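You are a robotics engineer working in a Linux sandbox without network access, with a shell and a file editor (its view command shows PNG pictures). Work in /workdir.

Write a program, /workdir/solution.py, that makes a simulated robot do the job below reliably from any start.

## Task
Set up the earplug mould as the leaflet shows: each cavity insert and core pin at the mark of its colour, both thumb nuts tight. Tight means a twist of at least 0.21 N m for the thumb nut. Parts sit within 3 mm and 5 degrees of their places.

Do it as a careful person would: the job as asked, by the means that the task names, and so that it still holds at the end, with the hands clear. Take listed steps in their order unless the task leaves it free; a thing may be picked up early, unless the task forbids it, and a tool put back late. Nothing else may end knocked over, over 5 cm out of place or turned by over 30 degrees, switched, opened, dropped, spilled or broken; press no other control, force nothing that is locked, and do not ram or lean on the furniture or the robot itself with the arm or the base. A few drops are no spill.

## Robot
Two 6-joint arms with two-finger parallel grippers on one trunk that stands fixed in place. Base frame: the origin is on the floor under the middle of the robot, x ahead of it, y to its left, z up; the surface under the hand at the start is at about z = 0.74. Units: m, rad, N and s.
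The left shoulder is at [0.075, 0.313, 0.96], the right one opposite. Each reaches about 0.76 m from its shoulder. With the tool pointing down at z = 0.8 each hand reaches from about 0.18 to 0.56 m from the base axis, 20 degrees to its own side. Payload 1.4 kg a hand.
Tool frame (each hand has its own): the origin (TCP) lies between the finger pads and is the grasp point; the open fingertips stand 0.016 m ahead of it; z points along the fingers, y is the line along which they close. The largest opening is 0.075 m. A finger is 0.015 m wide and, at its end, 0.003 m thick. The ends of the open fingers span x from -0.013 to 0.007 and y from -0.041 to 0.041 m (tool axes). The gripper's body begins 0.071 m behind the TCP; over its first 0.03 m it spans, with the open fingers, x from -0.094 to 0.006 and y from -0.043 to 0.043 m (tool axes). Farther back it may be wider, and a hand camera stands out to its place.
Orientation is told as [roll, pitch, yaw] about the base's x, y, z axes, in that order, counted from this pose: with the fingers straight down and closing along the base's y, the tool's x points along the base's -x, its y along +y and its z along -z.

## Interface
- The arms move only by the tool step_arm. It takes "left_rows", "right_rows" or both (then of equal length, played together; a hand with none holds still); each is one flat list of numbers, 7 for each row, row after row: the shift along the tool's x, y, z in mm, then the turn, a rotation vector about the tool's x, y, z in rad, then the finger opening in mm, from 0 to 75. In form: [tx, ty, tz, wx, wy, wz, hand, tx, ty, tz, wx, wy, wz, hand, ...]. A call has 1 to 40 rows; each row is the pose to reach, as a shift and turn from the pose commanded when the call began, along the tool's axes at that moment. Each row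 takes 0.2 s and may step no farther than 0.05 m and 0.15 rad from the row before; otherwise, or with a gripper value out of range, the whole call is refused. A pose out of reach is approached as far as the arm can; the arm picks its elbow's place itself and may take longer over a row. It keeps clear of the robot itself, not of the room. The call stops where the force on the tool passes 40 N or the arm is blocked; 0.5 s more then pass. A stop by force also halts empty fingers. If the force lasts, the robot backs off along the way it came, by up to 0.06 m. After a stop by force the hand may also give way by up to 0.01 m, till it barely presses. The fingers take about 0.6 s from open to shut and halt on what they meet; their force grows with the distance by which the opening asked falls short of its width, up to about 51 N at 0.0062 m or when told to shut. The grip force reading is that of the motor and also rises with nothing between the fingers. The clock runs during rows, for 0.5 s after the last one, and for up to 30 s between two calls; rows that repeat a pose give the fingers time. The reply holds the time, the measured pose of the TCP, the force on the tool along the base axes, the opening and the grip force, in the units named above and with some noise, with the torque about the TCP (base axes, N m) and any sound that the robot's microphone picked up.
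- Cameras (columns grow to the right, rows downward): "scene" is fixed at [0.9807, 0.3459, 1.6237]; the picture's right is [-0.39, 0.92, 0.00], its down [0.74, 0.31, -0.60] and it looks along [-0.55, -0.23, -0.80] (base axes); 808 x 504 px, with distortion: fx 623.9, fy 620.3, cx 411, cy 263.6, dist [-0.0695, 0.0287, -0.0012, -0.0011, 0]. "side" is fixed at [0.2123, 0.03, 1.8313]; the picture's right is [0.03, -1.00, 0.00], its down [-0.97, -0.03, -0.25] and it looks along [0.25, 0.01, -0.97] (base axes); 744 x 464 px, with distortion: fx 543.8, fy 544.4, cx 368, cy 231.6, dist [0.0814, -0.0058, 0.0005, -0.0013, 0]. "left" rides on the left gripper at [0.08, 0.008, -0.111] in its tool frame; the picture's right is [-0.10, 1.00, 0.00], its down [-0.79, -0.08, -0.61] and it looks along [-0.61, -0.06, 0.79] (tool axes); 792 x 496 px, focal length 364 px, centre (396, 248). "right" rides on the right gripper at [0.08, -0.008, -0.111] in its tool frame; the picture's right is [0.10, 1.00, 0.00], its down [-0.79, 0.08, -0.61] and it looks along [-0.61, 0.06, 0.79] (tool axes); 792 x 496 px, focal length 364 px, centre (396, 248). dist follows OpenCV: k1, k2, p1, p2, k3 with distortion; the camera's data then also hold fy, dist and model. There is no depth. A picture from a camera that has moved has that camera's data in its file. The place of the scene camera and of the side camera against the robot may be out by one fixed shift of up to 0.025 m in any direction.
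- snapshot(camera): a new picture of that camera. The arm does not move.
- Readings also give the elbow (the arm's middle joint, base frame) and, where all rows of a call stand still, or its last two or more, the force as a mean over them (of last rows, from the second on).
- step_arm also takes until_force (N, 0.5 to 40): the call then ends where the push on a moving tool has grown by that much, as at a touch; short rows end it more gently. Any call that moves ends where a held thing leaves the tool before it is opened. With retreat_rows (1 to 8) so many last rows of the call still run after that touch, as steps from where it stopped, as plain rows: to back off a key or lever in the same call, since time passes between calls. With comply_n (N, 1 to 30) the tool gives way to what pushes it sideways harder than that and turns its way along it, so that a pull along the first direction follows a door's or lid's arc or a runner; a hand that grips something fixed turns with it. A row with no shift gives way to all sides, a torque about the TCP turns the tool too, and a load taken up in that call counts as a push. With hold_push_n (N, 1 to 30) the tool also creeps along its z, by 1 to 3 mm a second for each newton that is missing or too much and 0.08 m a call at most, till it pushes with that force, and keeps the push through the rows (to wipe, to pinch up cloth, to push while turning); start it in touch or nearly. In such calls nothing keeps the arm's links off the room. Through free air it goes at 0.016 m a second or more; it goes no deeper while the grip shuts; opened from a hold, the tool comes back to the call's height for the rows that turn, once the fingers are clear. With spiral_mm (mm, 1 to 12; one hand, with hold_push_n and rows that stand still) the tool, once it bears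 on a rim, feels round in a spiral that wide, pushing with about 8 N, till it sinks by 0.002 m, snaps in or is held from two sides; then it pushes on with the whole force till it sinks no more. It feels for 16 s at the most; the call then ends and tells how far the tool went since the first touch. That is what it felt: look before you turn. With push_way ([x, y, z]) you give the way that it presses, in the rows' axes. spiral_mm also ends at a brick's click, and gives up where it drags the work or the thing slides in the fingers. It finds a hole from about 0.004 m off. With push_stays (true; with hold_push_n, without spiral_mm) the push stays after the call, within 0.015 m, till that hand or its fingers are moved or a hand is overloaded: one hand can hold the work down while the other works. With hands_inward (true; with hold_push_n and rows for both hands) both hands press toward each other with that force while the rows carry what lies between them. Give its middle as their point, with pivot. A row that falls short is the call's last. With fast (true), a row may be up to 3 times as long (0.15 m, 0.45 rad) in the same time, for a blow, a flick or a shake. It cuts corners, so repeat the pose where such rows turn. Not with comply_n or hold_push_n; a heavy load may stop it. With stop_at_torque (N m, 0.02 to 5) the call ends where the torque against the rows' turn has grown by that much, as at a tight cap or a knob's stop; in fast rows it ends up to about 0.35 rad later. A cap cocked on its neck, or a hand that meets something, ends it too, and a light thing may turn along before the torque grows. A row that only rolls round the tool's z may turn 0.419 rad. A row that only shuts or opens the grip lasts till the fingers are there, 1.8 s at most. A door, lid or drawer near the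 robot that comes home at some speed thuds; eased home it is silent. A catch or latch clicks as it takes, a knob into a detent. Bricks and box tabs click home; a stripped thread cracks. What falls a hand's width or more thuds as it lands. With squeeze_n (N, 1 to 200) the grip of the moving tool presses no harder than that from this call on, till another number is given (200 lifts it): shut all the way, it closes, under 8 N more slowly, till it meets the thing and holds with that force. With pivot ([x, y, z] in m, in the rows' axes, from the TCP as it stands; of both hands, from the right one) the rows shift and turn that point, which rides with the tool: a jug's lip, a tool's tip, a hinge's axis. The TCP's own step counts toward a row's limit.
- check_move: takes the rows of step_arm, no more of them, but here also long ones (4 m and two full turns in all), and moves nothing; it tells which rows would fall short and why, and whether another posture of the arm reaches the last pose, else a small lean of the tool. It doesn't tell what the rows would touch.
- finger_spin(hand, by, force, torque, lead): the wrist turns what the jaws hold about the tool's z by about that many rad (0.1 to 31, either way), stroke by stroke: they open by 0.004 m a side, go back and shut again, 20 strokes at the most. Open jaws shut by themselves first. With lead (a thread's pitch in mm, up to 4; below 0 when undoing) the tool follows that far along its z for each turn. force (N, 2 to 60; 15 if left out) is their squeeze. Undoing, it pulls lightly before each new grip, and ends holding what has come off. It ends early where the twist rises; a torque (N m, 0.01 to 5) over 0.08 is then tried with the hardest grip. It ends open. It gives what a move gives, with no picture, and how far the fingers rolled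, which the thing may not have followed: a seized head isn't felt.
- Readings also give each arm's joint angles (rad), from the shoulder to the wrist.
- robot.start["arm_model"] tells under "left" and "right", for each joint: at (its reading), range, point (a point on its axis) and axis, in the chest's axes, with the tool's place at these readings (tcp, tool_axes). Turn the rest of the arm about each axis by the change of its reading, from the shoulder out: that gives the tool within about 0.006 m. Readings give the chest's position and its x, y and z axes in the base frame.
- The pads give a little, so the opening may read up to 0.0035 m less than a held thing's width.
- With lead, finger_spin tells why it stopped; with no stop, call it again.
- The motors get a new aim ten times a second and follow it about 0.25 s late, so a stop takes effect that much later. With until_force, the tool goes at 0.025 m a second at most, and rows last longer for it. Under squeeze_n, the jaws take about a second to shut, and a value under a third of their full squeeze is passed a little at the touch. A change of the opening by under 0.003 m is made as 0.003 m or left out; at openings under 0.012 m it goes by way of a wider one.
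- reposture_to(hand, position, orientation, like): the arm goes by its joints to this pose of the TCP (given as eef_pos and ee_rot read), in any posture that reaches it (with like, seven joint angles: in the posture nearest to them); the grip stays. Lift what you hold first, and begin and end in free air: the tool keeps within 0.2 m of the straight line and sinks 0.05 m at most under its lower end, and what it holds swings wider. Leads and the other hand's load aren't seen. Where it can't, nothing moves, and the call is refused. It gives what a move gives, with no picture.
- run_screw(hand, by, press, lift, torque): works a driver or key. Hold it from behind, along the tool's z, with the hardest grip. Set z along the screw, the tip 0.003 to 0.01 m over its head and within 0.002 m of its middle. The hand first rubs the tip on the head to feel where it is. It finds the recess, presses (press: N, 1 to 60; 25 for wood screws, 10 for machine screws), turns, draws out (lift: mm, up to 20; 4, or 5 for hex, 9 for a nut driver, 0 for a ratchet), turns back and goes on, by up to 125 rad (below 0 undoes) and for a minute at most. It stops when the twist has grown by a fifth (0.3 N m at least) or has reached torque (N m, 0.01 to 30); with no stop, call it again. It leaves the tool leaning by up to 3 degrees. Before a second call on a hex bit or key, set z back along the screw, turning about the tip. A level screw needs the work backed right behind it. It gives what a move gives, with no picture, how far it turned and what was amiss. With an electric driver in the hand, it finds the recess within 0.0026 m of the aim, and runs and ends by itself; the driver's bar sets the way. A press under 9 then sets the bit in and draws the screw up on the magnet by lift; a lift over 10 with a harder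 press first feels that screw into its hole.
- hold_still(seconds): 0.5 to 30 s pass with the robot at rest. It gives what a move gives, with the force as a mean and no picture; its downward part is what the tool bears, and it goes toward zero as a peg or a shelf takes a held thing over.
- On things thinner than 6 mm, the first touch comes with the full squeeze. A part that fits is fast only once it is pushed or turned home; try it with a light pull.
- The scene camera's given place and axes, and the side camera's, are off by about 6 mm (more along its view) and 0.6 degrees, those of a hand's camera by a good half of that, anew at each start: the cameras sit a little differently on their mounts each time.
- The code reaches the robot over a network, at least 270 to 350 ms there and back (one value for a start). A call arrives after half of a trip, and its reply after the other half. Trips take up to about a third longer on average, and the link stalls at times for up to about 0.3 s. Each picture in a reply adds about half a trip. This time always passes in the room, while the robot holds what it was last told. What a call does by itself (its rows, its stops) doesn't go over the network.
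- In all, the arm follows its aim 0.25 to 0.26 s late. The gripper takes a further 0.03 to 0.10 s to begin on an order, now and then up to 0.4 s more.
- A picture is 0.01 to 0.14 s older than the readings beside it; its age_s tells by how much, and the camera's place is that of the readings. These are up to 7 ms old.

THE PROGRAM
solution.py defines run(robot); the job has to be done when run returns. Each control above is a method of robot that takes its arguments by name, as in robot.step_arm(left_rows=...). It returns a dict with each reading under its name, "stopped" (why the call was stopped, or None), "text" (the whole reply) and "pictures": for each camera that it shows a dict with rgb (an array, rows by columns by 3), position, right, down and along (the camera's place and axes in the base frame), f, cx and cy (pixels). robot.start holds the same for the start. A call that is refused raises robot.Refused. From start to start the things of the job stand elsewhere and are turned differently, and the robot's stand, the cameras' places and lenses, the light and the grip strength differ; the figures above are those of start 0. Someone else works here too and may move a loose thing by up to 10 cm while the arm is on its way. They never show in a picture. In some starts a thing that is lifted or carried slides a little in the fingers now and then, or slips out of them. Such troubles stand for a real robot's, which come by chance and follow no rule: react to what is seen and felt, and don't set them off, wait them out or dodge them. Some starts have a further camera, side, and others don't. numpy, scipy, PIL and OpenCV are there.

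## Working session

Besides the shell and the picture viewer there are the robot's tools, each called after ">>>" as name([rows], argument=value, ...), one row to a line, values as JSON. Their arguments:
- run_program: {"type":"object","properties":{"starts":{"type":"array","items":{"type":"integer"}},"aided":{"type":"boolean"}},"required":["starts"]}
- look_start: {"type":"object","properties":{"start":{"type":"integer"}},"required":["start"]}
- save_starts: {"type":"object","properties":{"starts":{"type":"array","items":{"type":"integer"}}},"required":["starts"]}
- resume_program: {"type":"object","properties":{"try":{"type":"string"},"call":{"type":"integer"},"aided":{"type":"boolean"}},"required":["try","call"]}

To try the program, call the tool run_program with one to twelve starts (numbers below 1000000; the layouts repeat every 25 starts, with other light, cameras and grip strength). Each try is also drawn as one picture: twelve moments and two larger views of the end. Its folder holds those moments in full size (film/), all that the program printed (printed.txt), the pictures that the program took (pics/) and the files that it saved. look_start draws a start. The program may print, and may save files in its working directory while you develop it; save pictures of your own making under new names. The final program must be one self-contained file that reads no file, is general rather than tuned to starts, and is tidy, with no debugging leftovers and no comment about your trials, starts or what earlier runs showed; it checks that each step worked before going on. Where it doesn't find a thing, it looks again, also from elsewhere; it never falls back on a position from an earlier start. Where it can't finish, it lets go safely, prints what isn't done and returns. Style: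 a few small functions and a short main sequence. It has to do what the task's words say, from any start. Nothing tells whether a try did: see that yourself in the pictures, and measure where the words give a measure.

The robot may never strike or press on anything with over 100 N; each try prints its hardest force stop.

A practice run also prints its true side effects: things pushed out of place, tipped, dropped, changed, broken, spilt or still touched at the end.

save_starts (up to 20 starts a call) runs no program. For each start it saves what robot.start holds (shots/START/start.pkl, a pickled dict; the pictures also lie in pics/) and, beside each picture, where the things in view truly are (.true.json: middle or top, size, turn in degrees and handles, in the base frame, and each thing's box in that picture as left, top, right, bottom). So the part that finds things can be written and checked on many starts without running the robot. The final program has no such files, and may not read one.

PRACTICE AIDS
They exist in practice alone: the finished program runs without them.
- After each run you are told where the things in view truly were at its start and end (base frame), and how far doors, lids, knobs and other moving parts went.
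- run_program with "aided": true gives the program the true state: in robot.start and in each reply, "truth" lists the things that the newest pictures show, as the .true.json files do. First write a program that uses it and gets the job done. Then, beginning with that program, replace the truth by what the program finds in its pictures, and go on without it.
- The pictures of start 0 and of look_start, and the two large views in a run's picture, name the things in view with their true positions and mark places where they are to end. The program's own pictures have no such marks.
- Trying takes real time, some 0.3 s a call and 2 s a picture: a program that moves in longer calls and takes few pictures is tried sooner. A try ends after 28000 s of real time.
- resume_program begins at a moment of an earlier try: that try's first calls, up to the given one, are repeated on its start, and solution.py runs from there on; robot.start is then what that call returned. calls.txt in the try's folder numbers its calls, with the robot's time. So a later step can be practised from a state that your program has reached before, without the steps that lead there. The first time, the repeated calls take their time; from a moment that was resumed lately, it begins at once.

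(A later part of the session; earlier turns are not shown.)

```bash
cd /workdir && cat src/c_vision.py
```

```text
# ---------------------------------------------------------------- pictures

class Picture:
    """A white-balanced picture of a hand camera, with the camera's pose."""

    def __init__(self, data, camera):
        rgb = data["rgb"].astype(np.float32)
        grey = rgb.mean(axis=2)
        bright = (grey > np.median(grey)) & (rgb.max(axis=2) < 250)
        self.rgb = rgb / np.median(rgb[bright], axis=0)
        self.hsv = cv2.cvtColor(cv2.GaussianBlur(self.rgb, (0, 0), 0.7), cv2.COLOR_RGB2HSV)
        self.f, self.centre = data["f"], np.array([data["cx"], data["cy"]]) - 0.5
        self.camera, self.masks = camera, {}
        self.hidden = np.zeros(grey.shape, np.uint8)

    def mask(self, colour):
        if colour not in self.masks:
            hue, saturation, value = cv2.split(self.hsv)
            low, high = HUES[colour]
            least = 0.42 if colour in ("brass", "orange") else 0.25
            inside = ((hue - low) % 360 < high - low) & (saturation > least) & (saturation * value > 0.035)
            self.masks[colour] = inside.astype(np.float32)
        return self.masks[colour]

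    def blobs(self, colour, least=12):
        """The pixels of each patch of a colour."""
        mask = cv2.morphologyEx(self.mask(colour).astype(np.uint8), cv2.MORPH_OPEN, np.ones((2, 2)))
        count, labels, stats, _ = cv2.connectedComponentsWithStats(mask)
        return [np.argwhere(labels[y:y + h, x:x + w] == i)[:, ::-1] + [x - 0.5, y - 0.5]
                for i, (x, y, w, h, area) in enumerate(stats) if i and area >= least]

    def project(self, points):
        q = (points - self.camera[:3, 3]) @ self.camera[:3, :3]
        return self.f * q[..., :2] / np.maximum(q[..., 2:], 0.01) + self.centre

    def ray(self, pixel):
        return unit(self.camera[:3, :3] @ np.r_[(pixel - self.centre) / self.f, 1])

    def on_level(self, pixel, z):
        ray = self.ray(pixel)
        return self.camera[:3, 3] + ray * (z - self.camera[2, 3]) / min(ray[2], -0.05)

    def covered(self, solids):
        """What the hand and these convex solids hide."""
        hidden = self.hidden.copy()
        for solid in solids:
            hull = cv2.convexHull(np.round(self.project(solid)).astype(np.int32))
            cv2.fillConvexPoly(hidden, hull, 1)
            cv2.polylines(hidden, [hull], True, 1, 4)
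        return hidden

    def hide(self, solids):
        self.hidden = self.covered(solids)

    def shows(self, pixels, hidden):
        size = np.array(hidden.shape[::-1])
        inside = np.all((pixels > 3) & (pixels < size - 4), axis=-1)
        cells = np.clip(np.round(pixels).astype(int), 0, size - 1)
        return inside & (hidden[cells[..., 1], cells[..., 0]] == 0)

    def find_edges(self, pixels, outward, kinds, reach):
        """How far outward each expected edge truly lies, and whether it was found."""
        steps = np.arange(-reach - 2, reach + 2.1, 0.5)
        grid = pixels[:, None] + steps[:, None] * outward[:, None]
        along = (outward[:, ::-1] * [1, -1])[:, None]

        def scan(image):
            return sum(cv2.remap(image, (grid + k * along).astype(np.float32), None, cv2.INTER_LINEAR,
                                 borderMode=cv2.BORDER_REPLICATE) for k in (-0.8, 0, 0.8)) / 3

        colour = scan(self.rgb)
        change = colour[:, 5:-3] - colour[:, 3:-5]
        strength = norm(change, axis=2)
        score = strength / np.sqrt(norm(colour[:, 4:-4], axis=2) + 0.1)
        for kind in set(kinds):
            rows = kinds == kind
            if kind in HUES:
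                inside = scan(self.mask(kind))[rows]
                score[rows] *= np.clip(inside[:, :-8] - inside[:, 8:], 0, 1) ** 2
            elif kind == "hole":
                score[rows] *= change[rows].sum(axis=2) > 0
        score[:, 1:-1] *= (strength[:, 1:-1] >= strength[:, :-2]) & (strength[:, 1:-1] >= strength[:, 2:])
        score *= 1 - 0.5 * (steps[4:-4] / reach) ** 2
        best = score[:, 1:-1].argmax(axis=1) + 1
        rows = np.arange(len(best))
        a, b, c = (strength[rows, best + k] for k in (-1, 0, 1))
        peak = np.clip((a - c) / np.minimum(a - 2 * b + c, -1e-9), -1, 1)
        return steps[4:-4][best] + 0.25 * peak, score[rows, best] > 0.025


class Fit:
    """A thing's pose, moved from a guess until its edges lie on those of a picture.

    edges(T) gives the edge points and their kinds at pose T; trust is the information
    matrix of the guess, and sharpness that of the picture alone.
    """

    def __init__(self, picture, guess, trust, edges, hidden, reaches=(8, 5, 3, 2, 2), start=None):
        self.T = guess if start is None else start
        for reach in reaches:
            points, directions, self.kinds = edges(self.T)
            pixels = picture.project(points)
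            outward = unit(picture.project(points + 1e-4 * directions) - pixels)[:, ::-1] * [-1, 1]
            self.visible = picture.shows(pixels, hidden)
            shift, found = picture.find_edges(pixels, outward, self.kinds, reach)
            used = (found & self.visible) * np.where(self.kinds == "rim", 0.3, 1.0)
            self.seen = pixels + shift[:, None] * outward
            own = apply(inv(self.T), points)
            for width in (reach / 2, reach / 4, reach / 5):
                points = apply(self.T, own)
                pixels = picture.project(points)
                miss = np.sum((self.seen - pixels) * outward, axis=1)
                slope = np.stack([np.sum((picture.project(points + 1e-5 * e) - pixels) * outward, axis=1)
                                  for e in np.eye(3)], axis=1) / 1e-5
                J = np.c_[slope, np.cross(points - self.T[:3, 3], slope)]
                weighted = J.T * used / (1 + (miss / width) ** 2) / 0.7 ** 2
                self.sharpness = weighted @ J
                pull = weighted @ miss - trust @ offset(self.T, guess)
                self.T = nudged(self.T, np.linalg.solve(self.sharpness + trust, pull))
        self.miss = np.where(found & self.visible, miss, 9)
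        self.agrees = np.abs(self.miss) < 0.9
        self.trust = inv(inv(trust + self.sharpness / 4) + inv(trusted(0.6 * MM, 0.4 * DEG)))

    def share(self, kinds=None):
        """The share of the visible edge points that the picture bears out."""
        rows = self.kinds != "rim" if kinds is None else np.isin(self.kinds, kinds)
        return self.agrees[rows].sum() / max(self.visible[rows].sum(), 8)


def trusted(shift, turn, R=np.eye(3)):
    """The information matrix of a pose known to these spreads (m and rad) along and about the axes R."""
    axes = np.kron(np.eye(2), R)
    return axes @ np.diag(np.r_[np.ones(3) * shift, np.ones(3) * turn] ** -2.0) @ axes.T


def fit_edges(picture, thing, guess, trust, reaches=(8, 5, 3, 2, 2), start=None):
    """Fit a plate or a round part by its edges."""
    def edges(T):
        rows, kinds = thing.edges(apply(inv(T), picture.camera[:3, 3]))
        return apply(T, rows[:, :3]), rows[:, 3:] @ T[:3, :3].T, kinds

    return Fit(picture, guess, trust, edges, picture.hidden, reaches, start)


def on_bench(point):
    return 0.1 < point[0] < 0.69 and abs(point[1]) < 0.7 and -0.025 < point[2] - TABLE < 0.09


def plate_guesses(picture, plate, z):
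    """Level poses at which a plate's marks would lie on patches of their colours."""
    spots = {c: [picture.on_level(b.mean(axis=0), z) for b in picture.blobs(c)] for c in COLOURS}
    guesses = []
    for first, second in itertools.combinations(COLOURS, 2):
        for a, b in itertools.product(spots[first], spots[second]):
            scale = norm(b - a) / (ROW[second] - ROW[first])
            if 0.75 < scale < 1.3 and on_bench(a):
                expected = {c: a + unit(b - a) * scale * (ROW[c] - ROW[first]) for c in COLOURS}
                votes = sum(any(norm(s - expected[c]) < 6 * MM for s in spots[c]) for c in COLOURS)
                R = rot(heading(b - a) * Z)
                eye = picture.camera[:3, 3]
                guesses.append((votes, pose(R, eye + (a - eye) / scale - R @ plate.marks[first])))
    distinct = []
    for _, T in sorted(guesses, key=lambda g: -g[0]):
        if all(norm(T[:3, 3] - other[:3, 3]) > 12 * MM for other in distinct):
            distinct.append(T)
    return [T @ pose(p=-Y * aside * MM) for aside in (0, 8, 16, 24) for T in distinct[:5]]


def find_plate(picture, plate, z, expected=None):
    """The best fit of a plate in the picture, or None."""
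    trust = trusted(0.02, 4 * DEG)
    best = None
    for guess in ([] if expected is None else [expected]) + plate_guesses(picture, plate, z):
        fit = fit_edges(picture, plate, guess, trust)
        fit = fit_edges(picture, plate, fit.T, trust, (3, 2, 2))
        sound = (fit.share(COLOURS) > 0.6 and fit.share(["hole", "rim", "edge"]) > 0.35 and fit.agrees.sum() > 60
                 and abs(fit.T[2, 3] - z) < 0.04 and angle_between(fit.T[:3, 2], Z) < 14 * DEG)
        if sound and (best is None or fit.agrees.sum() > best.agrees.sum()):
            best = fit
        if best and best.share() > 0.75:
            break
    return best


def finger_solids(gap):
    return [(bulk + Y * gap / 2) * [1, side, 1] for bulk in FINGER_BULK for side in (-1, 1)]


def fit_fingers(picture, tool, gap):
    """Where the fingers truly are before the camera."""
    outline = np.vstack([line(*edge) for edge in FINGER_OUTLINE]) + np.r_[Y * gap / 2, 0, 0, 0]
    both = np.vstack([outline * [1, 1, 1, -1, -1, -1], outline * [1, -1, 1, 1, -1, 1]])

    def edges(T):
        return apply(T, both[:, :3]), both[:, 3:] @ T[:3, :3].T, np.full(len(both), "hole")

    return Fit(picture, tool, trusted(5 * MM, 1e-4), edges, np.zeros_like(picture.hidden), (24, 16, 10, 5, 3, 2))


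def fit_patch(picture, part, guess, trust, reaches=(8, 5, 3)):
    """A rough fit of a round part by the outline of its colour."""
    def edges(T):
        points = apply(T, part.patch)
        pixels = picture.project(points)
        ring = cv2.convexHull(pixels.astype(np.float32), clockwise=True, returnPoints=False)[:, 0]
        ring = np.r_[ring, ring[0]]
        run = np.r_[0, np.cumsum(norm(np.diff(pixels[ring], axis=0), axis=1))]
        at = (np.arange(40) + 0.5) / 40 * run[-1]

        def outline(where):
            return np.stack([np.interp(where, run, points[ring, k], period=run[-1]) for k in range(3)], axis=1)

        return outline(at), unit(outline(at + 1) - outline(at - 1)), np.full(len(at), part.colour)

    return Fit(picture, guess, trust, edges, picture.hidden, reaches)


def fit_round(picture, part, guess, trust):
    return fit_edges(picture, part, guess, trust, (3, 2, 2), fit_patch(picture, part, guess, trust).T)


def overlap(picture, part, T, outline):
    """How well a part's colour at pose T covers an outline, from 0 to 1."""
    hull = cv2.convexHull(picture.project(apply(T, part.patch)).astype(np.float32))
    common = cv2.intersectConvexConvex(outline, hull)[0]
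    return common / (cv2.contourArea(outline) + cv2.contourArea(hull) - common)


def resting(picture, part, outline, R, z):
    """The pose, turned by R and resting at height z, that puts a part's colour behind an outline."""
    T = pose(R, Z * (z - (part.body @ R.T)[:, 2].min()))
    middle = apply(T, part.middle)
    centre = (outline[:, 0].min(axis=0) + outline[:, 0].max(axis=0)) / 2
    return shifted(T, picture.on_level(centre, middle[2]) - middle)


def find_rounds(picture, part, stances, levels):
    """A fit for each such part in the picture that rests in one of the stances on one of the levels."""
    found = []
    for blob in picture.blobs(part.colour, 60):
        if not picture.shows(blob, picture.hidden).all():
            continue
        outline = cv2.convexHull(blob.astype(np.float32))
        guesses = [resting(picture, part, outline, R, z) for R in stances for z in levels]
        scored = [(overlap(picture, part, T, outline), i) for i, T in enumerate(guesses) if on_bench(T[:3, 3])]
        fits = []
        for score, i in sorted(scored, reverse=True)[:6]:
            T = guesses[i]
            if score > 0.55:
                for turn in (3, 6):
                    fit = fit_round(picture, part, T, trusted(np.array([8, 8, 2]) * MM, turn * DEG))
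                    T = fit.T
                if fit.share() > 0.62 and overlap(picture, part, T, outline) > 0.65:
                    fits.append(fit)
        if fits:
            found.append(max(fits, key=lambda fit: fit.share(["edge", "rim"]) + fit.share()))
    return found
```

```bash
cd /workdir && cat src/d_arm.py src/e_mould.py
```

```text
# ---------------------------------------------------------------- arms

JOINTS = [0, 1, 3, 4, 5, 6]
STIFFNESS = np.array([80, 80, 80, 10, 10, 10.0])  # N m per rad
PLAY = np.array([3.2, 1.0, 0.7, 0.7, 1.8, 0.8]) * 1e-3
LAG = np.array([[-12, -29, -21, -14, -16, -14], [12, 21, 15, 14, 16, 14]]) * 1e-3  # friction, down and up
MARGIN = np.array([0.1, 0.1, 0.3, 0.08, 0.2, 0.08])
OPEN = 0.075
CLEAR = 0.865
JOINT_PACE = np.array([0.07, 0.08, 0.08, 0.12, 0.12, 0.13])
ROW_WEIGHT = np.array([1, 1, 1, 0.2, 0.2, 0.2])


class Arm:
    """One arm: its kinematics as the camera corrects them, and moves that allow for friction."""

    def __init__(self, robot, side):
        self.robot, self.side, self.sign = robot, side, 1 if side == "left" else -1
        model, chest = robot.start["arm_model"][side], np.array(robot.start["chest position"])
        self.zero = np.array(model["at"])[JOINTS]
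        self.low, self.high = np.array(model["range"])[JOINTS].T
        self.points = np.array(model["point"])[JOINTS] + chest
        self.axes = unit(np.array(model["axis"])[JOINTS])
        axes = Rotation.from_matrix(np.array(model["tool_axes"]).T).as_matrix()
        self.tool = pose(axes, model["tcp"] + chest)
        # joint offsets, joint sag, tool offset, table height, and x, y and yaw of the plate in view
        self.errors = np.r_[np.zeros(6), 0, 0.03, 0, 0.1, 0.1, 0, np.zeros(10)]
        self.doubt = np.diag(np.r_[0.01, 0.02, 0.02, 0.04, 0.03, 0.05, 0, 0.02, 0.04, 0.1, 0.1, 0,
                                   [1.5 * MM] * 3, [0.4 * DEG] * 3, 4 * MM, 1, 1, 1] ** 2)
        self.held, self.grasp, self.watched = None, None, None
        self.q, self.gap, self.lag, self.load = self.zero.copy(), OPEN, LAG.copy(), 0.0
        self.take(robot.start)
        self.command = self.chain(self.zero)[0]
        self.mount = inv(self.command) @ camera_pose(robot.start["pictures"][side])

    def chain(self, q):
        """The tool's pose by the nominal model, with each joint's point and axis."""
        T, points, axes = np.eye(4), [], []
        for point, axis, turn in zip(self.points, self.axes, q - self.zero):
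            points.append(apply(T, point))
            axes.append(T[:3, :3] @ axis)
            R = rot(axis * turn)
            T = T @ pose(R, point - R @ point)
        return T @ self.tool, np.array(points), np.array(axes)

    def jacobian(self, q, at=None):
        T, points, axes = self.chain(q)
        return np.c_[np.cross(axes, (T[:3, 3] if at is None else at) - points), axes].T

    def levers(self, q):
        return -self.jacobian(q, apply(self.chain(q)[0], (-0.044, 0, -0.11)))[2]

    def place(self, q):
        """The tool's true pose at these joint angles."""
        e = self.errors
        T = self.chain(q + e[:6] + e[6:12] * self.levers(q))[0] @ pose(rot(e[15:18]), e[12:15])
        return shifted(T, e[18] * Z)

    @property
    def T(self):
        return self.place(self.q)

    def solve(self, T, q=None, loose=False):
        """Joint angles that put the tool at T, or None; loose gives up the turn for the place."""
        low, high = self.low + MARGIN, self.high - MARGIN
        if q is None:
            q = self.zero * [0, 1, 1, 1, 1, 0]
            q[0] = self.axes[0, 2] * heading(T[:3, 3] - self.points[0])
        weight = ROW_WEIGHT ** (2 if loose else 1)
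        for _ in range(25):
            miss = offset(T, self.place(q)) * weight
            if norm(miss) < 5e-5:
                return q
            J = self.jacobian(q) * weight[:, None]
            step = np.linalg.solve(J.T @ J + 2e-5 * np.eye(6), J.T @ miss)
            J[:, (q <= low) & (step < 0) | (q >= high) & (step > 0)] = 0
            step = np.linalg.solve(J.T @ J + 2e-5 * np.eye(6), J.T @ miss)
            q = np.clip(q + step / max(1, np.abs(step).max() / 0.5), low, high)
            if np.abs(step).max() < 1e-5:
                break
        return q if loose else None

    def reaches(self, T, rise=0.0):
        """Whether the tool can be at T, and higher by rise."""
        q = self.solve(T)
        return q is not None and self.solve(shifted(T, Z * rise), q) is not None

    def take(self, reply):
        """Take over the readings of a reply."""
        self.reply = reply
        q = np.array(reply[self.side + "_joint angles"])[JOINTS]
        read = pose(Rotation.from_euler("xyz", reply[self.side + "_ee_rot"]).as_matrix() @ DOWN,
                    reply[self.side + "_eef_pos"])
        weight = np.array([4, 4, 4, 1, 1, 1]) / 4e-4
        J = self.jacobian(q) * weight[:, None]
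        q += np.linalg.solve(J.T @ J + np.eye(6) / 5e-4 ** 2, J.T @ (offset(read, self.chain(q)[0]) * weight))
        self.q = np.clip(self.q, q - PLAY, q + PLAY)
        self.opening = reply[self.side + "_finger_gap"]

    def send(self, aims, **options):
        """Play rows of joint aims."""
        poses = [self.command]
        for aim in aims:
            T = self.chain(np.clip(aim, self.low + 0.01, self.high - 0.01))[0]
            last, step = poses[-1], offset(T, poses[-1])
            count = int(max(norm(step[:3]) / 0.045, norm(step[3:]) / 0.14)) + 1
            poses += [nudged(last, step * (i + 1) / count) for i in range(count)]
        for first in range(1, len(poses), 40):
            part = poses[first:first + 40]
            rows = [inv(self.command) @ T for T in part]
            flat = [float(v) for D in rows for v in (*D[:3, 3] / MM, *rotvec(D[:3, :3]), self.gap / MM)]
            self.take(self.robot.step_arm(**{self.side + "_rows": flat}, **options))
            self.command = part[-1]
            if self.reply["stopped"]:
                print("stopped", self.reply["stopped"])
                return False
        return True

    def aims(self, path, force=(0, 0, 0)):
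        """The aims that draw the joints along a path against friction, with a force to spare."""
        aims, at, way = [], self.q.copy(), np.zeros(6)
        for q in path:
            moves = np.abs(q - at) > 1.5e-3
            way, at = np.where(moves, np.sign(q - at), way), np.where(moves, q, at)
            lag = np.where(way > 0, self.lag[1], np.where(way < 0, self.lag[0], self.lag.mean(axis=0)))
            aims.append(q + lag + self.jacobian(q)[:3].T @ (np.array(force) + self.load * Z) / STIFFNESS)
        return aims, way

    def path(self, T, pace, start=None):
        """Joint angles along the straight way to T, pace metres to a row; None if out of reach."""
        q = self.q if start is None else start
        origin = self.place(q)
        step = offset(T, origin)
        count = int(max(norm(step[:3]), norm(step[3:]) * 0.2) / pace) + 1
        path = []
        for i in range(count):
            q = self.solve(nudged(origin, step * (i + 1) / count), q)
            if q is None:
                return None
            path.append(q)
        return path

    def follow(self, path, force=(0, 0, 0), free=True, rest=3):
        aims, way = self.aims(path, force)
        before = self.q
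        if self.send(aims + aims[-1:] * rest) and free:
            for j in np.flatnonzero(way * (self.q - before) > 5e-3):
                self.lag[int(way[j] > 0), j] += 0.3 * np.clip(path[-1][j] - self.q[j], -0.015, 0.015)

    def move(self, T, pace=0.008, **options):
        path = self.path(T, pace)
        if path is None:
            raise Stuck("a pose is out of reach")
        self.follow(path, **options)

    def travel(self, T, floor=CLEAR):
        """Go up to a clear height, across by the joints, and down to T."""
        def raised(q, z):
            at = self.place(q)
            return q if at[2, 3] >= z else self.solve(shifted(at, Z * (z - at[2, 3])), q, loose=True)

        def climb(q):
            return [raised(q, z) for z in np.arange(floor, self.place(q)[2, 3], -0.015)[::-1]] or [q]

        goal = self.solve(T)
        if goal is None:
            raise Stuck("a pose is out of reach")
        up, down = climb(self.q), climb(goal)[::-1]
        count = int(np.max(np.abs(down[0] - up[-1]) / JOINT_PACE)) + 1
        across = [raised(q, floor) for q in np.linspace(up[-1], down[0], count + 1)[1:]]
        self.follow(up + across + down + [goal])

    def settle(self, T, within=0.7 * MM, tries=4):
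        for _ in range(tries):
            self.move(T)
            if norm(offset(T, self.T) * ROW_WEIGHT / [1, 1, 2, 4, 4, 4]) < within:
                break

    def grip(self, gap, squeeze=None):
        self.gap = gap
        flat = [0.0] * 6 + [gap / MM]
        options = {} if squeeze is None else {"squeeze_n": squeeze}
        self.take(self.robot.step_arm(**{self.side + "_rows": flat * 4}, **options))

    def look(self):
        picture = Picture(self.robot.snapshot(camera=self.side)["pictures"][self.side], self.T @ self.mount)
        picture.hidden = picture.covered([apply(self.T, solid) for solid in finger_solids(self.opening)])
        return picture

    def find_fingers(self):
        """Correct the camera's place on the hand by the fingers in its picture."""
        fit = fit_fingers(self.look(), self.T, self.opening)
        if fit.share() > 0.8:
            self.mount = inv(fit.T) @ self.T @ self.mount
        return fit.share() > 0.8

    def relax(self):
        """Stop pressing on whatever the tool touches."""
        self.send(self.aims([self.q])[0] * 3)

    def park(self):
        self.travel(pose(facing(0), (0.27, 0.4 * self.sign, 0.95)))

    def forget_plate(self):
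        self.doubt[19:], self.doubt[:, 19:] = 0, 0
        self.doubt[19:, 19:] = np.eye(3)

    def learn(self, fit, z):
        """Correct the kinematics by the sight of a plate that lies level with its top at z."""
        seen = inv(self.T) @ fit.T
        if self.doubt[19, 19] > 0.5:
            self.errors[19:] = [*fit.T[:2, 3], heading(fit.T[:3, 0])]
        noise = inv(fit.sharpness + trusted(0.1, 1)) * 2 + inv(trusted(0.6 * MM, 0.25 * DEG))
        before = self.errors.copy()
        for _ in range(2):
            T = self.T
            plate = T @ seen
            miss = offset(pose(rot(self.errors[21] * Z), [*self.errors[19:21], z]), plate)
            J = self.jacobian(self.q, plate[:3, 3])
            H = np.zeros((6, 22))
            H[:, :6], H[:, 6:12] = J, J * self.levers(self.q)
            H[:3, 12:15], H[3:, 15:18] = T[:3, :3], T[:3, :3]
            H[:3, 15:18] = np.cross(T[:3, :3].T, plate[:3, 3] - T[:3, 3]).T
            H[2, 18], H[0, 19], H[1, 20], H[5, 21] = 1, -1, -1, -1
            miss += H @ (self.errors - before)
            spread = H @ self.doubt @ H.T + noise
            surprise = miss @ np.linalg.solve(spread, miss)
            if surprise > 40:
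                self.errors = before
                self.forget_plate()
                return plate
            gain = self.doubt @ H.T @ inv(spread)
            self.errors = before + gain @ miss
        self.doubt = self.doubt - gain @ spread @ gain.T
        return self.T @ seen


class Stuck(Exception):
    """A step that cannot be carried out."""


def camera_pose(data):
    axes = Rotation.from_matrix(np.array([data["right"], data["down"], data["along"]]).T)
    return pose(axes.as_matrix(), data["position"])


# ---------------------------------------------------------------- the mould and the search for things

VIEWS = [(0.36, 0.25), (0.38, 0.08), (0.36, 0.42), (0.45, 0.2), (0.24, 0.25), (0.24, 0.05), (0.45, 0.38)]
BOLSTER_TOP = TABLE + 0.024
LID_SEAT = pose(p=np.array([0, 4, 26]) * MM)


def views(arm):
    """Pictures of the arm's side of the bench from one place after another."""
    for x, y in VIEWS:
        arm.travel(first_pose(arm, np.array([x, y * arm.sign, 0.95]), [0], range(5, 50, 5)))
        yield arm.look()


def first_pose(arm, tip, yaws, leans, rise=0.0, axis=Z):
    """The first of these ways to bring the fingertips to a point that the arm reaches with room to spare."""
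    outward = level(heading(tip - arm.points[0]))
    for lean, yaw in itertools.product(leans, yaws):
        R = swing(Z, axis) @ facing(yaw, lean * DEG)
        T = pose(R, tip - R[:, 2] * TIP)
        if arm.reaches(shifted(T, 0.015 * outward), rise) and arm.reaches(T):
            return T
    raise Stuck("a place is out of reach")


def watch_plate(arm, picture, plate, z, expected=None, solids=()):
    """The pose of a plate that lies level, if the picture shows it; the arm learns from the sight."""
    fit = find_plate(picture, plate, z, expected, solids)
    if fit is None or not on_bench(fit.T[:3, 3]):
        return None
    if arm.watched != (plate, z):
        arm.forget_plate()
    arm.watched = plate, z
    T = arm.learn(fit, z)
    picture.camera = arm.T @ arm.mount
    flat = pose(rot(heading(T[:3, 0]) * Z), [*T[:2, 3], z])
    return fit_plate(picture, plate, flat, trusted(np.array([3, 3, 0.7]) * MM, np.array([0.2, 0.2, 2]) * DEG),
                     solids, (3, 2, 2))


class Mould:
    """The bolster with what has been put on it; T is the bolster's pose."""

    def __init__(self):
        self.T, self.trust, self.plate, self.top, self.parts = None, None, BOLSTER, np.eye(4), []

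    def solids(self):
        posts = [] if self.plate is BOLSTER else BOLSTER.posts[1::2]
        bodies = [part.body + place for part, place in self.parts] + posts
        bodies = [body - self.top[:3, 3] for body in bodies]
        return [np.maximum(body, [-1, -1, 0]) for body in bodies if body[:, 2].max() > 0]

    def see(self, arm, picture):
        """Find the mould in a picture."""
        expected = None if self.T is None else self.T @ self.top
        fit = watch_plate(arm, picture, self.plate, BOLSTER_TOP + self.top[2, 3], expected, self.solids())
        if fit:
            self.T, self.trust = fit.T @ inv(self.top), fit.trust
        return fit is not None

    def track(self, picture):
        """Follow the mould in a picture that shows only a little of it."""
        fit = fit_plate(picture, self.plate, self.T @ self.top, self.trust, self.solids(), (5, 3, 2, 2))
        if fit.share() > 0.5:
            self.T, self.trust = fit.T @ inv(self.top), fit.trust
        return fit.share() > 0.5

    def overview(self, arm, R=None):
        """Look at the whole mould from close by, and search for it if it is not there."""
        yaws = [heading(self.T[:3, 3] - arm.points[0])] if R is None else [heading(-R[:, 0])]
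        for turn, height in ((0, 0.1), (0.6, 0.11), (-0.6, 0.11), (0, 0.16)):
            T = first_pose(arm, self.T[:3, 3] + Z * height, [yaws[0] + turn, yaws[0]], range(5, 50, 5))
            arm.travel(T if R is None or turn or not arm.reaches(pose(R, T[:3, 3])) else pose(R, T[:3, 3]))
            if self.see(arm, arm.look()):
                return
        if not any(self.see(arm, picture) for picture in views(arm)):
            raise Stuck("the mould is not to be seen")


def calibrate(arm, mould):
    """Learn the arm's errors from its fingers and from the bolster, seen from several sides."""
    fingers = False
    for _ in views(arm):
        fingers = fingers or arm.find_fingers()
        if fingers and mould.see(arm, arm.look()):
            break
    else:
        raise Stuck("the bolster is not to be seen")
    for turn, back, height in ((0, 0.1, 0.15), (0.7, 0.05, 0.12), (-0.7, 0.05, 0.12)):
        yaw = heading(mould.T[:3, 3] - arm.points[0])
        tip = mould.T[:3, 3] - back * level(yaw) + Z * height
        arm.travel(first_pose(arm, tip, [yaw + turn, yaw + turn / 2], range(5, 50, 5)))
        mould.see(arm, arm.look())
```

```bash
cd /workdir && cat src/f_tow.py src/g_parts.py exp/e3.py dev/devtools.py dev/build.sh
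```

```text
# ---------------------------------------------------------------- drawing the bolster within reach

FRONT = 0.275
TRAIL = 0.123
COLLAR = 0.005


def stretch(arms, T):
    """How far the arms must stretch to a bolster at T, as a share of what they can do with upright tools."""
    def farthest(arm, points):
        return norm((apply(T, points) - arm.points[0])[:, :2], axis=1).max()

    return max(farthest(arms[0], [X * x for x in ROW.values()]) / 0.5, farthest(arms[1], STUDS) / 0.462)


def trail(T, stud, goal):
    """The poses that the bolster passes as one stud is pulled straight to a goal."""
    start = apply(T, stud)
    pivot, poses = start - np.sign(stud[0]) * T[:3, 0] * TRAIL, []
    for place in np.linspace(start, [*goal, start[2]], int(norm(goal - start[:2]) / 0.008) + 2):
        pivot = place + unit(pivot - place) * TRAIL
        R = rot(heading((place - pivot) * stud[0]) * Z)
        poses.append(pose(R, place - R @ stud))
    return poses


def next_tow(arms, T):
    """The stud to pull and its goal: first out from between the trays, then along the front."""
    stud = min(STUDS, key=lambda stud: apply(T, stud)[0])
    if apply(T, stud)[0] > FRONT + 0.04:
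        return stud, np.array([FRONT, T[1, 3]])
    goals = [np.array([FRONT, y]) for y in np.arange(-0.16, 0.08, 0.01)]
    return stud, min(goals, key=lambda goal: stretch(arms, trail(T, stud, goal)[-1]))


def on_collar(T, stud, turn, lean):
    """The tool pose that holds a stud's collar, turned against the bolster by turn."""
    R = facing(heading(T[:3, 0]) + turn, lean * DEG)
    return pose(R, apply(T, stud) + Z * COLLAR - R[:, 2] * TIP)


def plan_tow(arms, poses, stud):
    start = apply(poses[0], stud)
    arms = sorted(arms, key=lambda arm: norm(start - arm.points[0]))
    for lean, arm, aside in itertools.product(range(5, 45, 5), arms, (0, 25, -25, 50, -50, 75, -75)):
        outward = unit((start - arm.points[0]) * [1, 1, 0])
        turn = heading(outward) + aside * DEG - heading(poses[0][:3, 0])
        tools = [on_collar(T, stud, turn, lean) for T in [poses[-1], *poses[::4]]]
        if all(arm.reaches(shifted(T, 0.02 * outward), 0.06) and arm.reaches(T) for T in tools):
            return arm, turn, lean
    raise Stuck("the bolster is out of reach")


def pull(arm, tools):
    """Draw a load through these tool poses, with as much force as it turns out to need."""
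    force = 7 * unit((tools[-1] - tools[0])[:3, 3])
    stages = [tools[first:first + 4] for first in range(1, len(tools), 4)]
    for index, stage in enumerate(stages + [tools[-1:]] * 6):
        arm.follow([arm.solve(T, arm.q, loose=True) for T in stage], force, free=False, rest=1)
        behind = (stage[-1] - arm.T)[:3, 3] * [1, 1, 0]
        force = force + 130 * behind
        print("  tow", force, behind * 1000)
        if norm(behind) > 0.06 or norm(force) > 28 or (index >= len(stages) - 1 and norm(behind) < 0.008):
            break
    arm.relax()


def tow(arms, mould):
    """Pull the bolster over the bench by the collar of one stud."""
    stud, goal = next_tow(arms, mould.T)
    arm, turn, lean = plan_tow(arms, trail(mould.T, stud, goal), stud)
    make_way(arms, arm)
    mould.overview(arm)
    planned = mould.T
    arm.gap = 0.042
    arm.travel(shifted(on_collar(mould.T, stud, turn, lean), Z * 0.055))
    if mould.track(arm.look()) and norm(offset(mould.T, planned)[:3]) < 0.01:
        tools = [on_collar(T, stud, turn, lean) for T in trail(mould.T, stud, goal)]
        arm.settle(tools[0], 1.5 * MM)
        arm.grip(0)
        if abs(arm.opening - 0.021) < 0.003:
            grasp = inv(arm.T) @ mould.T
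            pull(arm, tools)
            mould.T = arm.T @ grasp
        arm.grip(0.042)
        arm.move(shifted(arm.T, Z * 0.05))
        arm.forget_plate()
    mould.overview(arm)


def make_way(arms, arm):
    """Park the other arm."""
    for other in arms:
        if other is not arm and other.T[1, 3] * other.sign < 0.37:
            other.park()


def bring_near(arms, mould):
    for _ in range(6):
        if stretch(arms, mould.T) < 1:
            return
        tow(arms, mould)
    raise Stuck("the bolster could not be drawn within reach")


# ---------------------------------------------------------------- taking up and setting in the round parts

def locate(arms, mould, part):
    """Search the bench for a loose part; gives the arm that sees it and the part's pose."""
    for arm in arms:
        make_way(arms, arm)
        for picture in views(arm):
            fits = find_rounds(picture, part, [np.eye(3)], [part.rest])
            if fits:
                return arm, min((fit.T for fit in fits), key=lambda T: T[0, 3])
    raise Stuck(f"the {part.name} is not to be seen")


def upright(T):
    return pose(p=T[:3, 3]) if T[2, 2] > np.cos(9 * DEG) else T


def take_up(arm, part, T):
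    """Close in on a part, looking on the way, and lift it."""
    T = upright(T)
    yaw = heading(T[:3, 3] - arm.points[0])
    R = first_pose(arm, apply(T, Z * part.grip), [yaw], range(10, 50, 5), 0.055, T[:3, 2])[:3, :3]

    def over(height):
        return pose(R, apply(T, Z * part.grip) + Z * height - R[:, 2] * TIP)

    arm.gap = part.width + 0.018
    arm.travel(over(0.05))
    fits = [fit.T for fit in find_rounds(arm.look(), part, [T[:3, :3]], [part.rest])]
    fits = [seen for seen in fits if norm(seen[:3, 3] - T[:3, 3]) < 0.02]
    if not fits:
        return False
    T, trust = upright(fits[0]), trusted(3 * MM, 1 * DEG)
    for height in (0.018, 0):
        arm.move(over(height), 0.005)
        fit = fit_round(arm.look(), part, T, trust)
        print("  near", part.name, fit.T[:3, 3] * 1000, fit.T[:3, 2], fit.share())
        if fit.share() < 0.5:
            arm.move(over(0.05))
            return False
        T, trust = fit.T, fit.trust
    if norm(arm.T[:3, 3] - over(0)[:3, 3]) > 1.5 * MM:
        arm.settle(over(0), 1.2 * MM)
    arm.grip(0)
    if abs(arm.opening + 1.5 * MM - part.width) > 2.5 * MM:
        arm.grip(part.width + 0.018)
        arm.move(over(0.05))
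        return False
    grasp = inv(arm.T) @ T
    axis = unit(grasp[:3, 2] * [1, 0, 1])
    arm.held, arm.grasp = part, pose(swing(Z, axis), grasp[:3, 3] * [1, 0, 1])
    arm.move(shifted(arm.T, Z * 0.04), 0.004)
    return True


def look_holding(arm):
    """A picture, from which the held part's place between the fingers is renewed."""
    picture = arm.look()
    trust = trusted(np.array([2, 0.5, 2]) * MM, np.array([0.7, 1.5, 0.7]) * DEG, arm.T[:3, :3])
    fit = fit_round(picture, arm.held, arm.T @ arm.grasp, trust)
    print("  held", offset(inv(arm.T) @ fit.T, arm.grasp) * U6, round(fit.share(), 2))
    picture.hide([apply(fit.T, arm.held.body)])
    arm.seen = inv(arm.T) @ fit.T
    return picture


def over_seat(arm, mould, place, R):
    """The tool pose, nearly turned by R, that stands the held part at a place of the mould."""
    R = swing(R @ arm.grasp[:3, 2], mould.T[:3, 2]) @ R
    return pose(R, apply(mould.T, place) - R @ arm.grasp[:3, 3])


def standing(arm, mould, place):
    """Where the held part's foot is, counted from a place of the mould."""
    return mould.T[:3, :3].T @ (apply(arm.T, arm.grasp[:3, 3]) - apply(mould.T, place))


def set_in(arm, mould, place, depth, along_row=False):
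    part = arm.held
    natural = heading(apply(mould.T, place) - arm.points[0])
    row = wrap(2 * (heading(mould.T[:3, 0]) - natural)) / 2
    lean = angle_between(-arm.grasp[:3, 2], Z)
    for turn in [row, row * 0.7, row - np.sign(row) * np.pi] if along_row else [0, 0.4, -0.4, 0.8, -0.8]:
        R = facing(natural + turn, lean)
        if arm.reaches(over_seat(arm, mould, place, R), depth + 0.05):
            break
    else:
        raise Stuck("the seat is out of reach")
    arm.travel(shifted(over_seat(arm, mould, Z * (place[2] + depth + 0.07), R), 0.02 * level(natural + turn)))
    if not mould.see(arm, look_holding(arm)):
        mould.overview(arm)
    arm.travel(over_seat(arm, mould, place + Z * (depth + 0.02), R), 0.84)
    for attempt in range(8):
        for height in (7, 2.5) if attempt == 0 else (2.5,):
            ok = mould.track(look_holding(arm))
            arm.grasp = arm.seen
            print("  hover", ok, standing(arm, mould, place + Z * depth) * 1000)
            arm.move(over_seat(arm, mould, place + Z * (depth + height * MM), R), 0.003)
        ok = mould.track(look_holding(arm))
        print("  hover", ok, standing(arm, mould, place + Z * depth) * 1000)
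        arm.move(over_seat(arm, mould, place + Z * (depth - 5 * MM), R), 0.0015, free=False)
        ok = mould.track(look_holding(arm))
        at = standing(arm, mould, place + Z * depth)
        print(" down", ok, at * 1000)
        if at[2] < -2.5 * MM:
            break
        arm.move(shifted(arm.T, Z * 0.006), 0.003)
    for push in (0, 4, 10):
        arm.move(over_seat(arm, mould, place, R), 0.002, force=-Z * push, free=False)
        print(" push", push, standing(arm, mould, place) * 1000)
    mould.track(look_holding(arm))
    arm.relax()
    arm.grip(part.width + 0.007)
    arm.held = None
    arm.move(shifted(arm.T, Z * 0.04), 0.005)
    mould.parts.append((part, place))
    picture = arm.look()
    mould.track(picture)
    fit = fit_round(picture, part, mould.T @ pose(p=place), trusted(np.array([1, 1, 4]) * MM, 2 * DEG))
    print(" seated", (inv(mould.T) @ fit.T)[:3, 3] * 1000 - place * 1000, fit.T[:3, 2], fit.share())
def run(robot):
    try:
        arms = left, right = Arm(robot, "left"), Arm(robot, "right")
        mould = Mould()
        for arm in (right, left):
            make_way(arms, arm) if arm is left else None
            calibrate(arm, mould)
            print(arm.side, mould.T[:3,3]*1000, heading(mould.T[:3,0])/DEG, arm.errors[:19]*1000)
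        bring_near(arms, mould)
        print('near', mould.T[:3,3]*1000, heading(mould.T[:3,0])/DEG)
        checkpoint(robot,'near',arms,mould)
        for c in COLOURS:
            arm,T=locate(arms,mould,INSERTS[c])
            if take_up(arm,INSERTS[c],T):
                set_in(arm,mould,np.array([ROW[c],-.002,-.012]),.012,True)
        left.park()
        checkpoint(robot,'inserts',arms,mould)
    finally: save()


# ---- development only
import pickle, time
np.set_printoptions(precision=2, suppress=True, linewidth=170)
U6 = np.r_[[1000] * 3, [57.3] * 3]
SHOTS = []
_look = Arm.look
def look_logged(self):
    p = _look(self)
    p.info = dict(side=self.side, T=self.T, camera=p.camera, opening=self.opening, time=self.reply["time"], q=self.q, n=len(SHOTS))
    SHOTS.append(p.info)
    return p
Arm.look = look_logged
def save():
    pickle.dump(SHOTS, open('shots.pkl', 'wb'))
def truth(arm, name):
    return [(t['centre'], t['yaw'], t['tilt']) for t in arm.robot.snapshot(camera='side').get('truth', []) if t['name'] == name]
MOVES = []
_follow = Arm.follow
def follow_logged(self, path, force=(0, 0, 0), free=True, **k):
    before, lag = self.q.copy(), self.lag.copy()
    aims, way = self.aims(path, force)
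    _follow(self, path, force, free, **k)
    MOVES.append(dict(side=self.side, before=before, path=np.array(path), aim=aims[-1], way=way, q=self.q.copy(), free=free, force=force, lag=lag,
                      motor=np.array(self.reply[self.side + "_joint angles"])[JOINTS], levers=self.levers(self.q), held=getattr(self.held, 'name', None)))
Arm.follow = follow_logged
def save():
    pickle.dump(SHOTS, open('shots.pkl', 'wb')); pickle.dump(MOVES, open('moves.pkl', 'wb'))
def checkpoint(robot, name, arms, mould):
    state = dict(arms=[{k: getattr(v, 'name', v) if k in ('held',) else v for k, v in a.__dict__.items() if k not in ('robot', 'watched')} for a in arms],
                 T=mould.T, trust=mould.trust, plate=mould.plate.name, top=mould.top, parts=[(p.name, x) for p, x in mould.parts])
    pickle.dump(state, open(name + '.pkl', 'wb')); print('CHECKPOINT', name, 'call', robot._n - 1)
def restore(robot, path):
    st = pickle.load(open(path, 'rb')); named = {p.name: p for p in [*INSERTS.values(), *PINS.values(), NUT, NOZZLE, LID, BOLSTER]}
    arms = []
    for d in st['arms']:
        a = Arm.__new__(Arm); a.__dict__.update(d); a.robot, a.watched, a.held = robot, None, named.get(d['held']); arms.append(a)
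    m = Mould(); m.T, m.trust, m.plate, m.top, m.parts = st['T'], st['trust'], named[st['plate']], st['top'], [(named[n], x) for n, x in st['parts']]
    return arms, m
#!/bin/bash
# build.sh [experiment.py]
cd /workdir
cat src/*.py > solution.py
if [ -n "$1" ]; then cat dev/devtools.py "$1" >> solution.py; fi
python3 -c "import ast;ast.parse(open('/workdir/solution.py').read())"
```

```bash
cd /workdir && cat dev/lib.py dev/z2.py dev/geo2.py dev/zoom.py dev/sheet.py; ls runs runs/013_start0; cat shots/0/pics/000_scene.true.json | head -c 3000
```

```text
import sys,glob,pickle,json,time
exec(''.join(open(f).read() for f in sorted(glob.glob('/workdir/src/[abc]_*.py'))))
np.set_printoptions(precision=3,suppress=True,linewidth=170)
def campose(pic): return pose(Rotation.from_matrix(np.array([pic['right'],pic['down'],pic['along']]).T).as_matrix(),pic['position'])
def read_pose(r,side): return pose(Rotation.from_euler('xyz',r[side+'_ee_rot']).as_matrix()@DOWN,r[side+'_eef_pos'])
def render(pic,fits=(),box=None,k=1,pts=()):
    a=(np.clip(pic.rgb*.65,0,1)**.7*255).astype(np.uint8)[...,::-1]
    x0,y0,x1,y1=box or (0,0,792,496)
    a=cv2.resize(a[y0:y1,x0:x1],None,fx=k,fy=k,interpolation=cv2.INTER_CUBIC).copy()
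    def dot(u,c): cv2.circle(a,tuple(np.clip(np.round((u-[x0,y0]+.5)*k-.5),-9e3,9e3).astype(int).tolist()),1 if k>1.5 else 0,c,-1)
    for f in fits:
        if f is None: continue
        for u,v,g in zip(f.seen,f.visible,f.agrees):
            if v: dot(u,(0,255,0) if g else (0,0,255))
    for P in pts:
        for u in pic.project(P): dot(u,(0,255,255))
    return a
def tile(ims,cols,out):
    ims=list(ims)
    while len(ims)%cols: ims.append(ims[0]*0)
    cv2.imwrite(out,np.vstack([np.hstack(ims[i:i+cols]) for i in range(0,len(ims),cols)]))
exec(open('/workdir/dev/lib.py').read())
sys.path.insert(0,'/workdir/dev')
from zoom import zoom
def load(run):
    S=pickle.load(open(run+'/shots.pkl','rb'))
    fs=sorted(f for f in glob.glob(run+'/pics/*.png') if not f.split('/')[-1].startswith('000'))
    fs=[f for f in fs if f.endswith(('left.png','right.png'))]
    fs.sort(key=lambda f:int(f.split('/')[-1].split('_')[0]))
    for s,f in zip(S,fs): s['file']=f
    return S
def pic(s):
    d=json.load(open(s['file'][:-4]+'.json'));d['rgb']=cv2.imread(s['file'])[...,::-1]
    p=Picture(d,s['camera']);p.hidden=p.covered([apply(s['T'],x) for x in finger_solids(s['opening'])]);return p
if __name__=='__main__':
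    S=load('runs/010_start0')
    for s in S: print(s['n'],s['file'][-14:],s['opening'],s['T'][:3,3])
    ims=[zoom(cv2.imread(S[n]['file']),345,130,445,270,4,0.6,10) for n in (8,9,10,11,15,16,17,18)]
    tile(ims,4,'view/a.png')
__name__='x'
exec(open('/workdir/dev/z2.py').read())
from scipy.optimize import least_squares
S=load('runs/013_start0')
def model(x,n):
    P=Plate("bolster",(210,68,24),x[0],x[1],[(ROW[c]/MM,x[2],x[3]) for c in COLOURS])
    for sx in(-88,88): P=P.bearing(sx,x[4],x[5],5,[x[6]]).bearing(sx,x[4],x[7],10,[x[8]])
    for i in range(n): P=P.bearing(ROW[COLOURS[i]]/MM,x[2],x[9],12,[x[10],x[11+i]])
    return P
x=np.array([-25.8,15.4,-2,12.25,4,42,3.4,18,10,18,11.4,5,5.5,6,6.5])
V=[]
for n,k in [(3,0),(4,0),(5,0),(8,0),(9,0),(10,0),(11,0),(12,0),(14,0),(15,0),(17,0),(22,0),(36,1),(47,2),(58,3),(42,2),(53,3),(70,4)]:
    p=pic(S[n])
    if n in(22,36,47,58): p.hide([apply(S[n]['T'],turned([(-1,13),(36,13)],count=12))])
    f=find_plate(p,model(x,k),.764,None if n<23 else last)
    if f: V.append([p,k,f.T,n]);last=f.T
for it in range(3):
    obs=[]
    for v in V:
        p,k,T,n=v;P=model(x,k);f=fit_edges(p,P,T,trusted(.02,.1),(3,2,2));v[2]=f.T
        allp=np.vstack([g for _,g in P.groups]);e,_=P.edges(apply(inv(f.T),p.camera[:3,3]))
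        if len(e)!=len(f.seen): obs.append(None);continue
        idx=np.array([np.argmin(norm(allp-r,axis=1)) for r in e]);ok=np.abs(f.miss)<1.6
        w=apply(f.T,e[:,:3]);u=p.project(w);o=unit(p.project(w+1e-4*e[:,3:]@f.T[:3,:3].T)-u)[:,::-1]*[-1,1]
        obs.append((idx[ok],f.seen[ok],o[ok]))
    def res(z):
        out=[(z[:15]-x)*.3];A=[np.vstack([g for _,g in model(z[:15],k).groups])[:,:3] for k in range(5)]
        for i,((p,k,T,n),ob) in enumerate(zip(V,obs)):
            if ob is None: continue
            out.append(np.sum((p.project(apply(nudged(T,z[15+6*i:21+6*i]*1e-3),A[k][ob[0]]))-ob[1])*ob[2],axis=1))
        return np.concatenate(out)
    r=least_squares(res,np.r_[x,np.zeros(6*len(V))],loss='soft_l1',f_scale=.4,max_nfev=6);x=r.x[:15];print(x,np.std(r.fun))
for p,k,T,n in V: print(n,T[:3,3]*1000,rotvec(rot(-heading(T[:3,0])*Z)@T[:3,:3])/DEG,round(heading(T[:3,0])/DEG,2))
print([s['opening'] for s in S[10:18]])
import sys,cv2,numpy as np
def zoom(im,x0,y0,x1,y1,k,g=0.7,grid=20):
    a=((im[y0:y1,x0:x1]/255.)**g*255).astype(np.uint8)
    a=cv2.resize(a,None,fx=k,fy=k,interpolation=cv2.INTER_CUBIC)
    if grid:
        for x in range(-(-x0//grid)*grid,x1,grid):
            X=int((x-x0+.5)*k); cv2.line(a,(X,0),(X,8),(0,255,255),1); cv2.putText(a,str(x),(X-12,20),0,0.35,(0,255,255),1)
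        for y in range(-(-y0//grid)*grid,y1,grid):
            Y=int((y-y0+.5)*k); cv2.line(a,(0,Y),(8,Y),(0,255,255),1); cv2.putText(a,str(y),(10,Y+4),0,0.35,(0,255,255),1)
    return a
if __name__=='__main__':
    im=cv2.imread(sys.argv[2]); cv2.imwrite(sys.argv[1],zoom(im,*map(int,sys.argv[3:7]),float(sys.argv[7])))
import sys,cv2,numpy as np,glob
# sheet.py out cols scale gamma files...
out,cols,sc,g=sys.argv[1],int(sys.argv[2]),float(sys.argv[3]),float(sys.argv[4])
ims=[]
for f in sys.argv[5:]:
    im=cv2.imread(f); im=((im/255.)**g*255).astype(np.uint8)
    im=cv2.resize(im,(int(792*sc),int(496*sc)),interpolation=cv2.INTER_AREA if sc<1 else cv2.INTER_CUBIC)
    cv2.putText(im,f.split('/')[-1][:-4],(4,16),0,0.5,(0,255,255),1); ims.append(im)
while len(ims)%cols: ims.append(ims[0]*0)
cv2.imwrite(out,np.vstack([np.hstack(ims[i:i+cols]) for i in range(0,len(ims),cols)]))
runs:
003_start0
004_start0
005_start0
006_start0
007_start20
007_start3
007_start7
008_start0
009_start0
010_start0
011_start0
012_start0
013_start0

runs/013_start0:
calls.txt
film
film.png
inserts.pkl
moves.pkl
near.pkl
pics
printed.txt
shots.pkl
solution.py
{"time_s": 0.0, "things": [{"name": "mould bolster", "centre": [0.492, 0.081, 0.773], "size": [0.21, 0.068, 0.066], "yaw": -145.0, "tilt": 0, "foot_top_z": [0.74, 0.806], "box": [337, 261, 402, 387]}, {"name": "cavity insert", "centre": [0.457, 0.294, 0.758], "size": [0.024, 0.024, 0.028], "yaw": -96.0, "tilt": 0, "foot_top_z": [0.744, 0.772], "box": [491, 337, 508, 358]}, {"name": "core pin", "centre": [0.575, 0.267, 0.764], "size": [0.016, 0.016, 0.036], "yaw": -96.0, "tilt": 0, "foot_top_z": [0.746, 0.782], "box": [452, 394, 464, 407]}, {"name": "cavity insert", "centre": [0.466, 0.39, 0.758], "size": [0.024, 0.024, 0.028], "yaw": -96.0, "tilt":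 0, "foot_top_z": [0.744, 0.772], "box": [547, 362, 565, 384]}, {"name": "core pin", "centre": [0.53, 0.271, 0.764], "size": [0.016, 0.016, 0.036], "yaw": -96.0, "tilt": 0, "foot_top_z": [0.746, 0.782], "box": [466, 370, 477, 383]}, {"name": "cavity insert", "centre": [0.452, 0.246, 0.758], "size": [0.024, 0.024, 0.028], "yaw": -96.0, "tilt": 0, "foot_top_z": [0.744, 0.772], "box": [464, 325, 480, 346]}, {"name": "core pin", "centre": [0.583, 0.346, 0.764], "size": [0.016, 0.016, 0.036], "yaw": -96.0, "tilt": 0, "foot_top_z": [0.746, 0.782], "box": [502, 418, 515, 432]}, {"name": "cavity insert", "centre": [0.462, 0.342, 0.758], "size": [0.024, 0.024, 0.028], "yaw": -96.0, "tilt": 0, "foot_top_z": [0.744, 0.772], "box": [518, 350, 536, 371]}, {"name": "core pin", "centre": [0.538, 0.351, 0.764], "size": [0.016, 0.016, 0.036], "yaw": -96.0, "tilt": 0, "foot_top_z": [0.746, 0.782], "box": [514, 392, 526, 406]}, {"name": "mould lid plate", "centre": [0.566, -0.146, 0.761], "size": [0.2, 0.056, 0.01], "yaw": -92.0, "tilt": 0, "foot_top_z": [0.756, 0.766], "box": [165, 276, 286, 347]}, {"name": "filling nozzle", "centre": [0.466, -0.143, 0.76], "size": [0.02, 0.02, 0.029], "yaw": -92.0, "tilt": 0, "foot_top_z": [0.746, 0.775], "box": [251, 258, 264, 272]}, {"name": "thumb nut", "centre": [0.468, -0.083, 0.752], "size": [0.028, 0.028, 0.016], "yaw": -92.0, "tilt": 0, "foot_top_z": [0.744, 0.76], "box": [280, 272, 296, 289]}, {"name": "thumb nut", "centre": [0.463, -0.23, 0.752], "size": [0.028, 0.028, 0.016], "yaw": -58.0, "tilt": 0, "foot_top_z": [0.744, 0.76], "box": [210, 245, 226, 261]}, {"name": "insert tray", "centre": [0.514, 0.313, 0.754], "size": [0.22, 0.22, 0.028], "yaw": -96.0, "tilt": 0, "foot_top_z": [0.74, 0.768], "box": [405, 306, 588, 479]}, {"name": "plate tray",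 "centre": [0.516, -0.144, 0.748], "size": [0.22, 0.22, 0.016], "yaw": -92.0, "tilt": 0, "foot_top_z": [0.74, 0.756], "box": [154, 229, 329, 368]}]}
```

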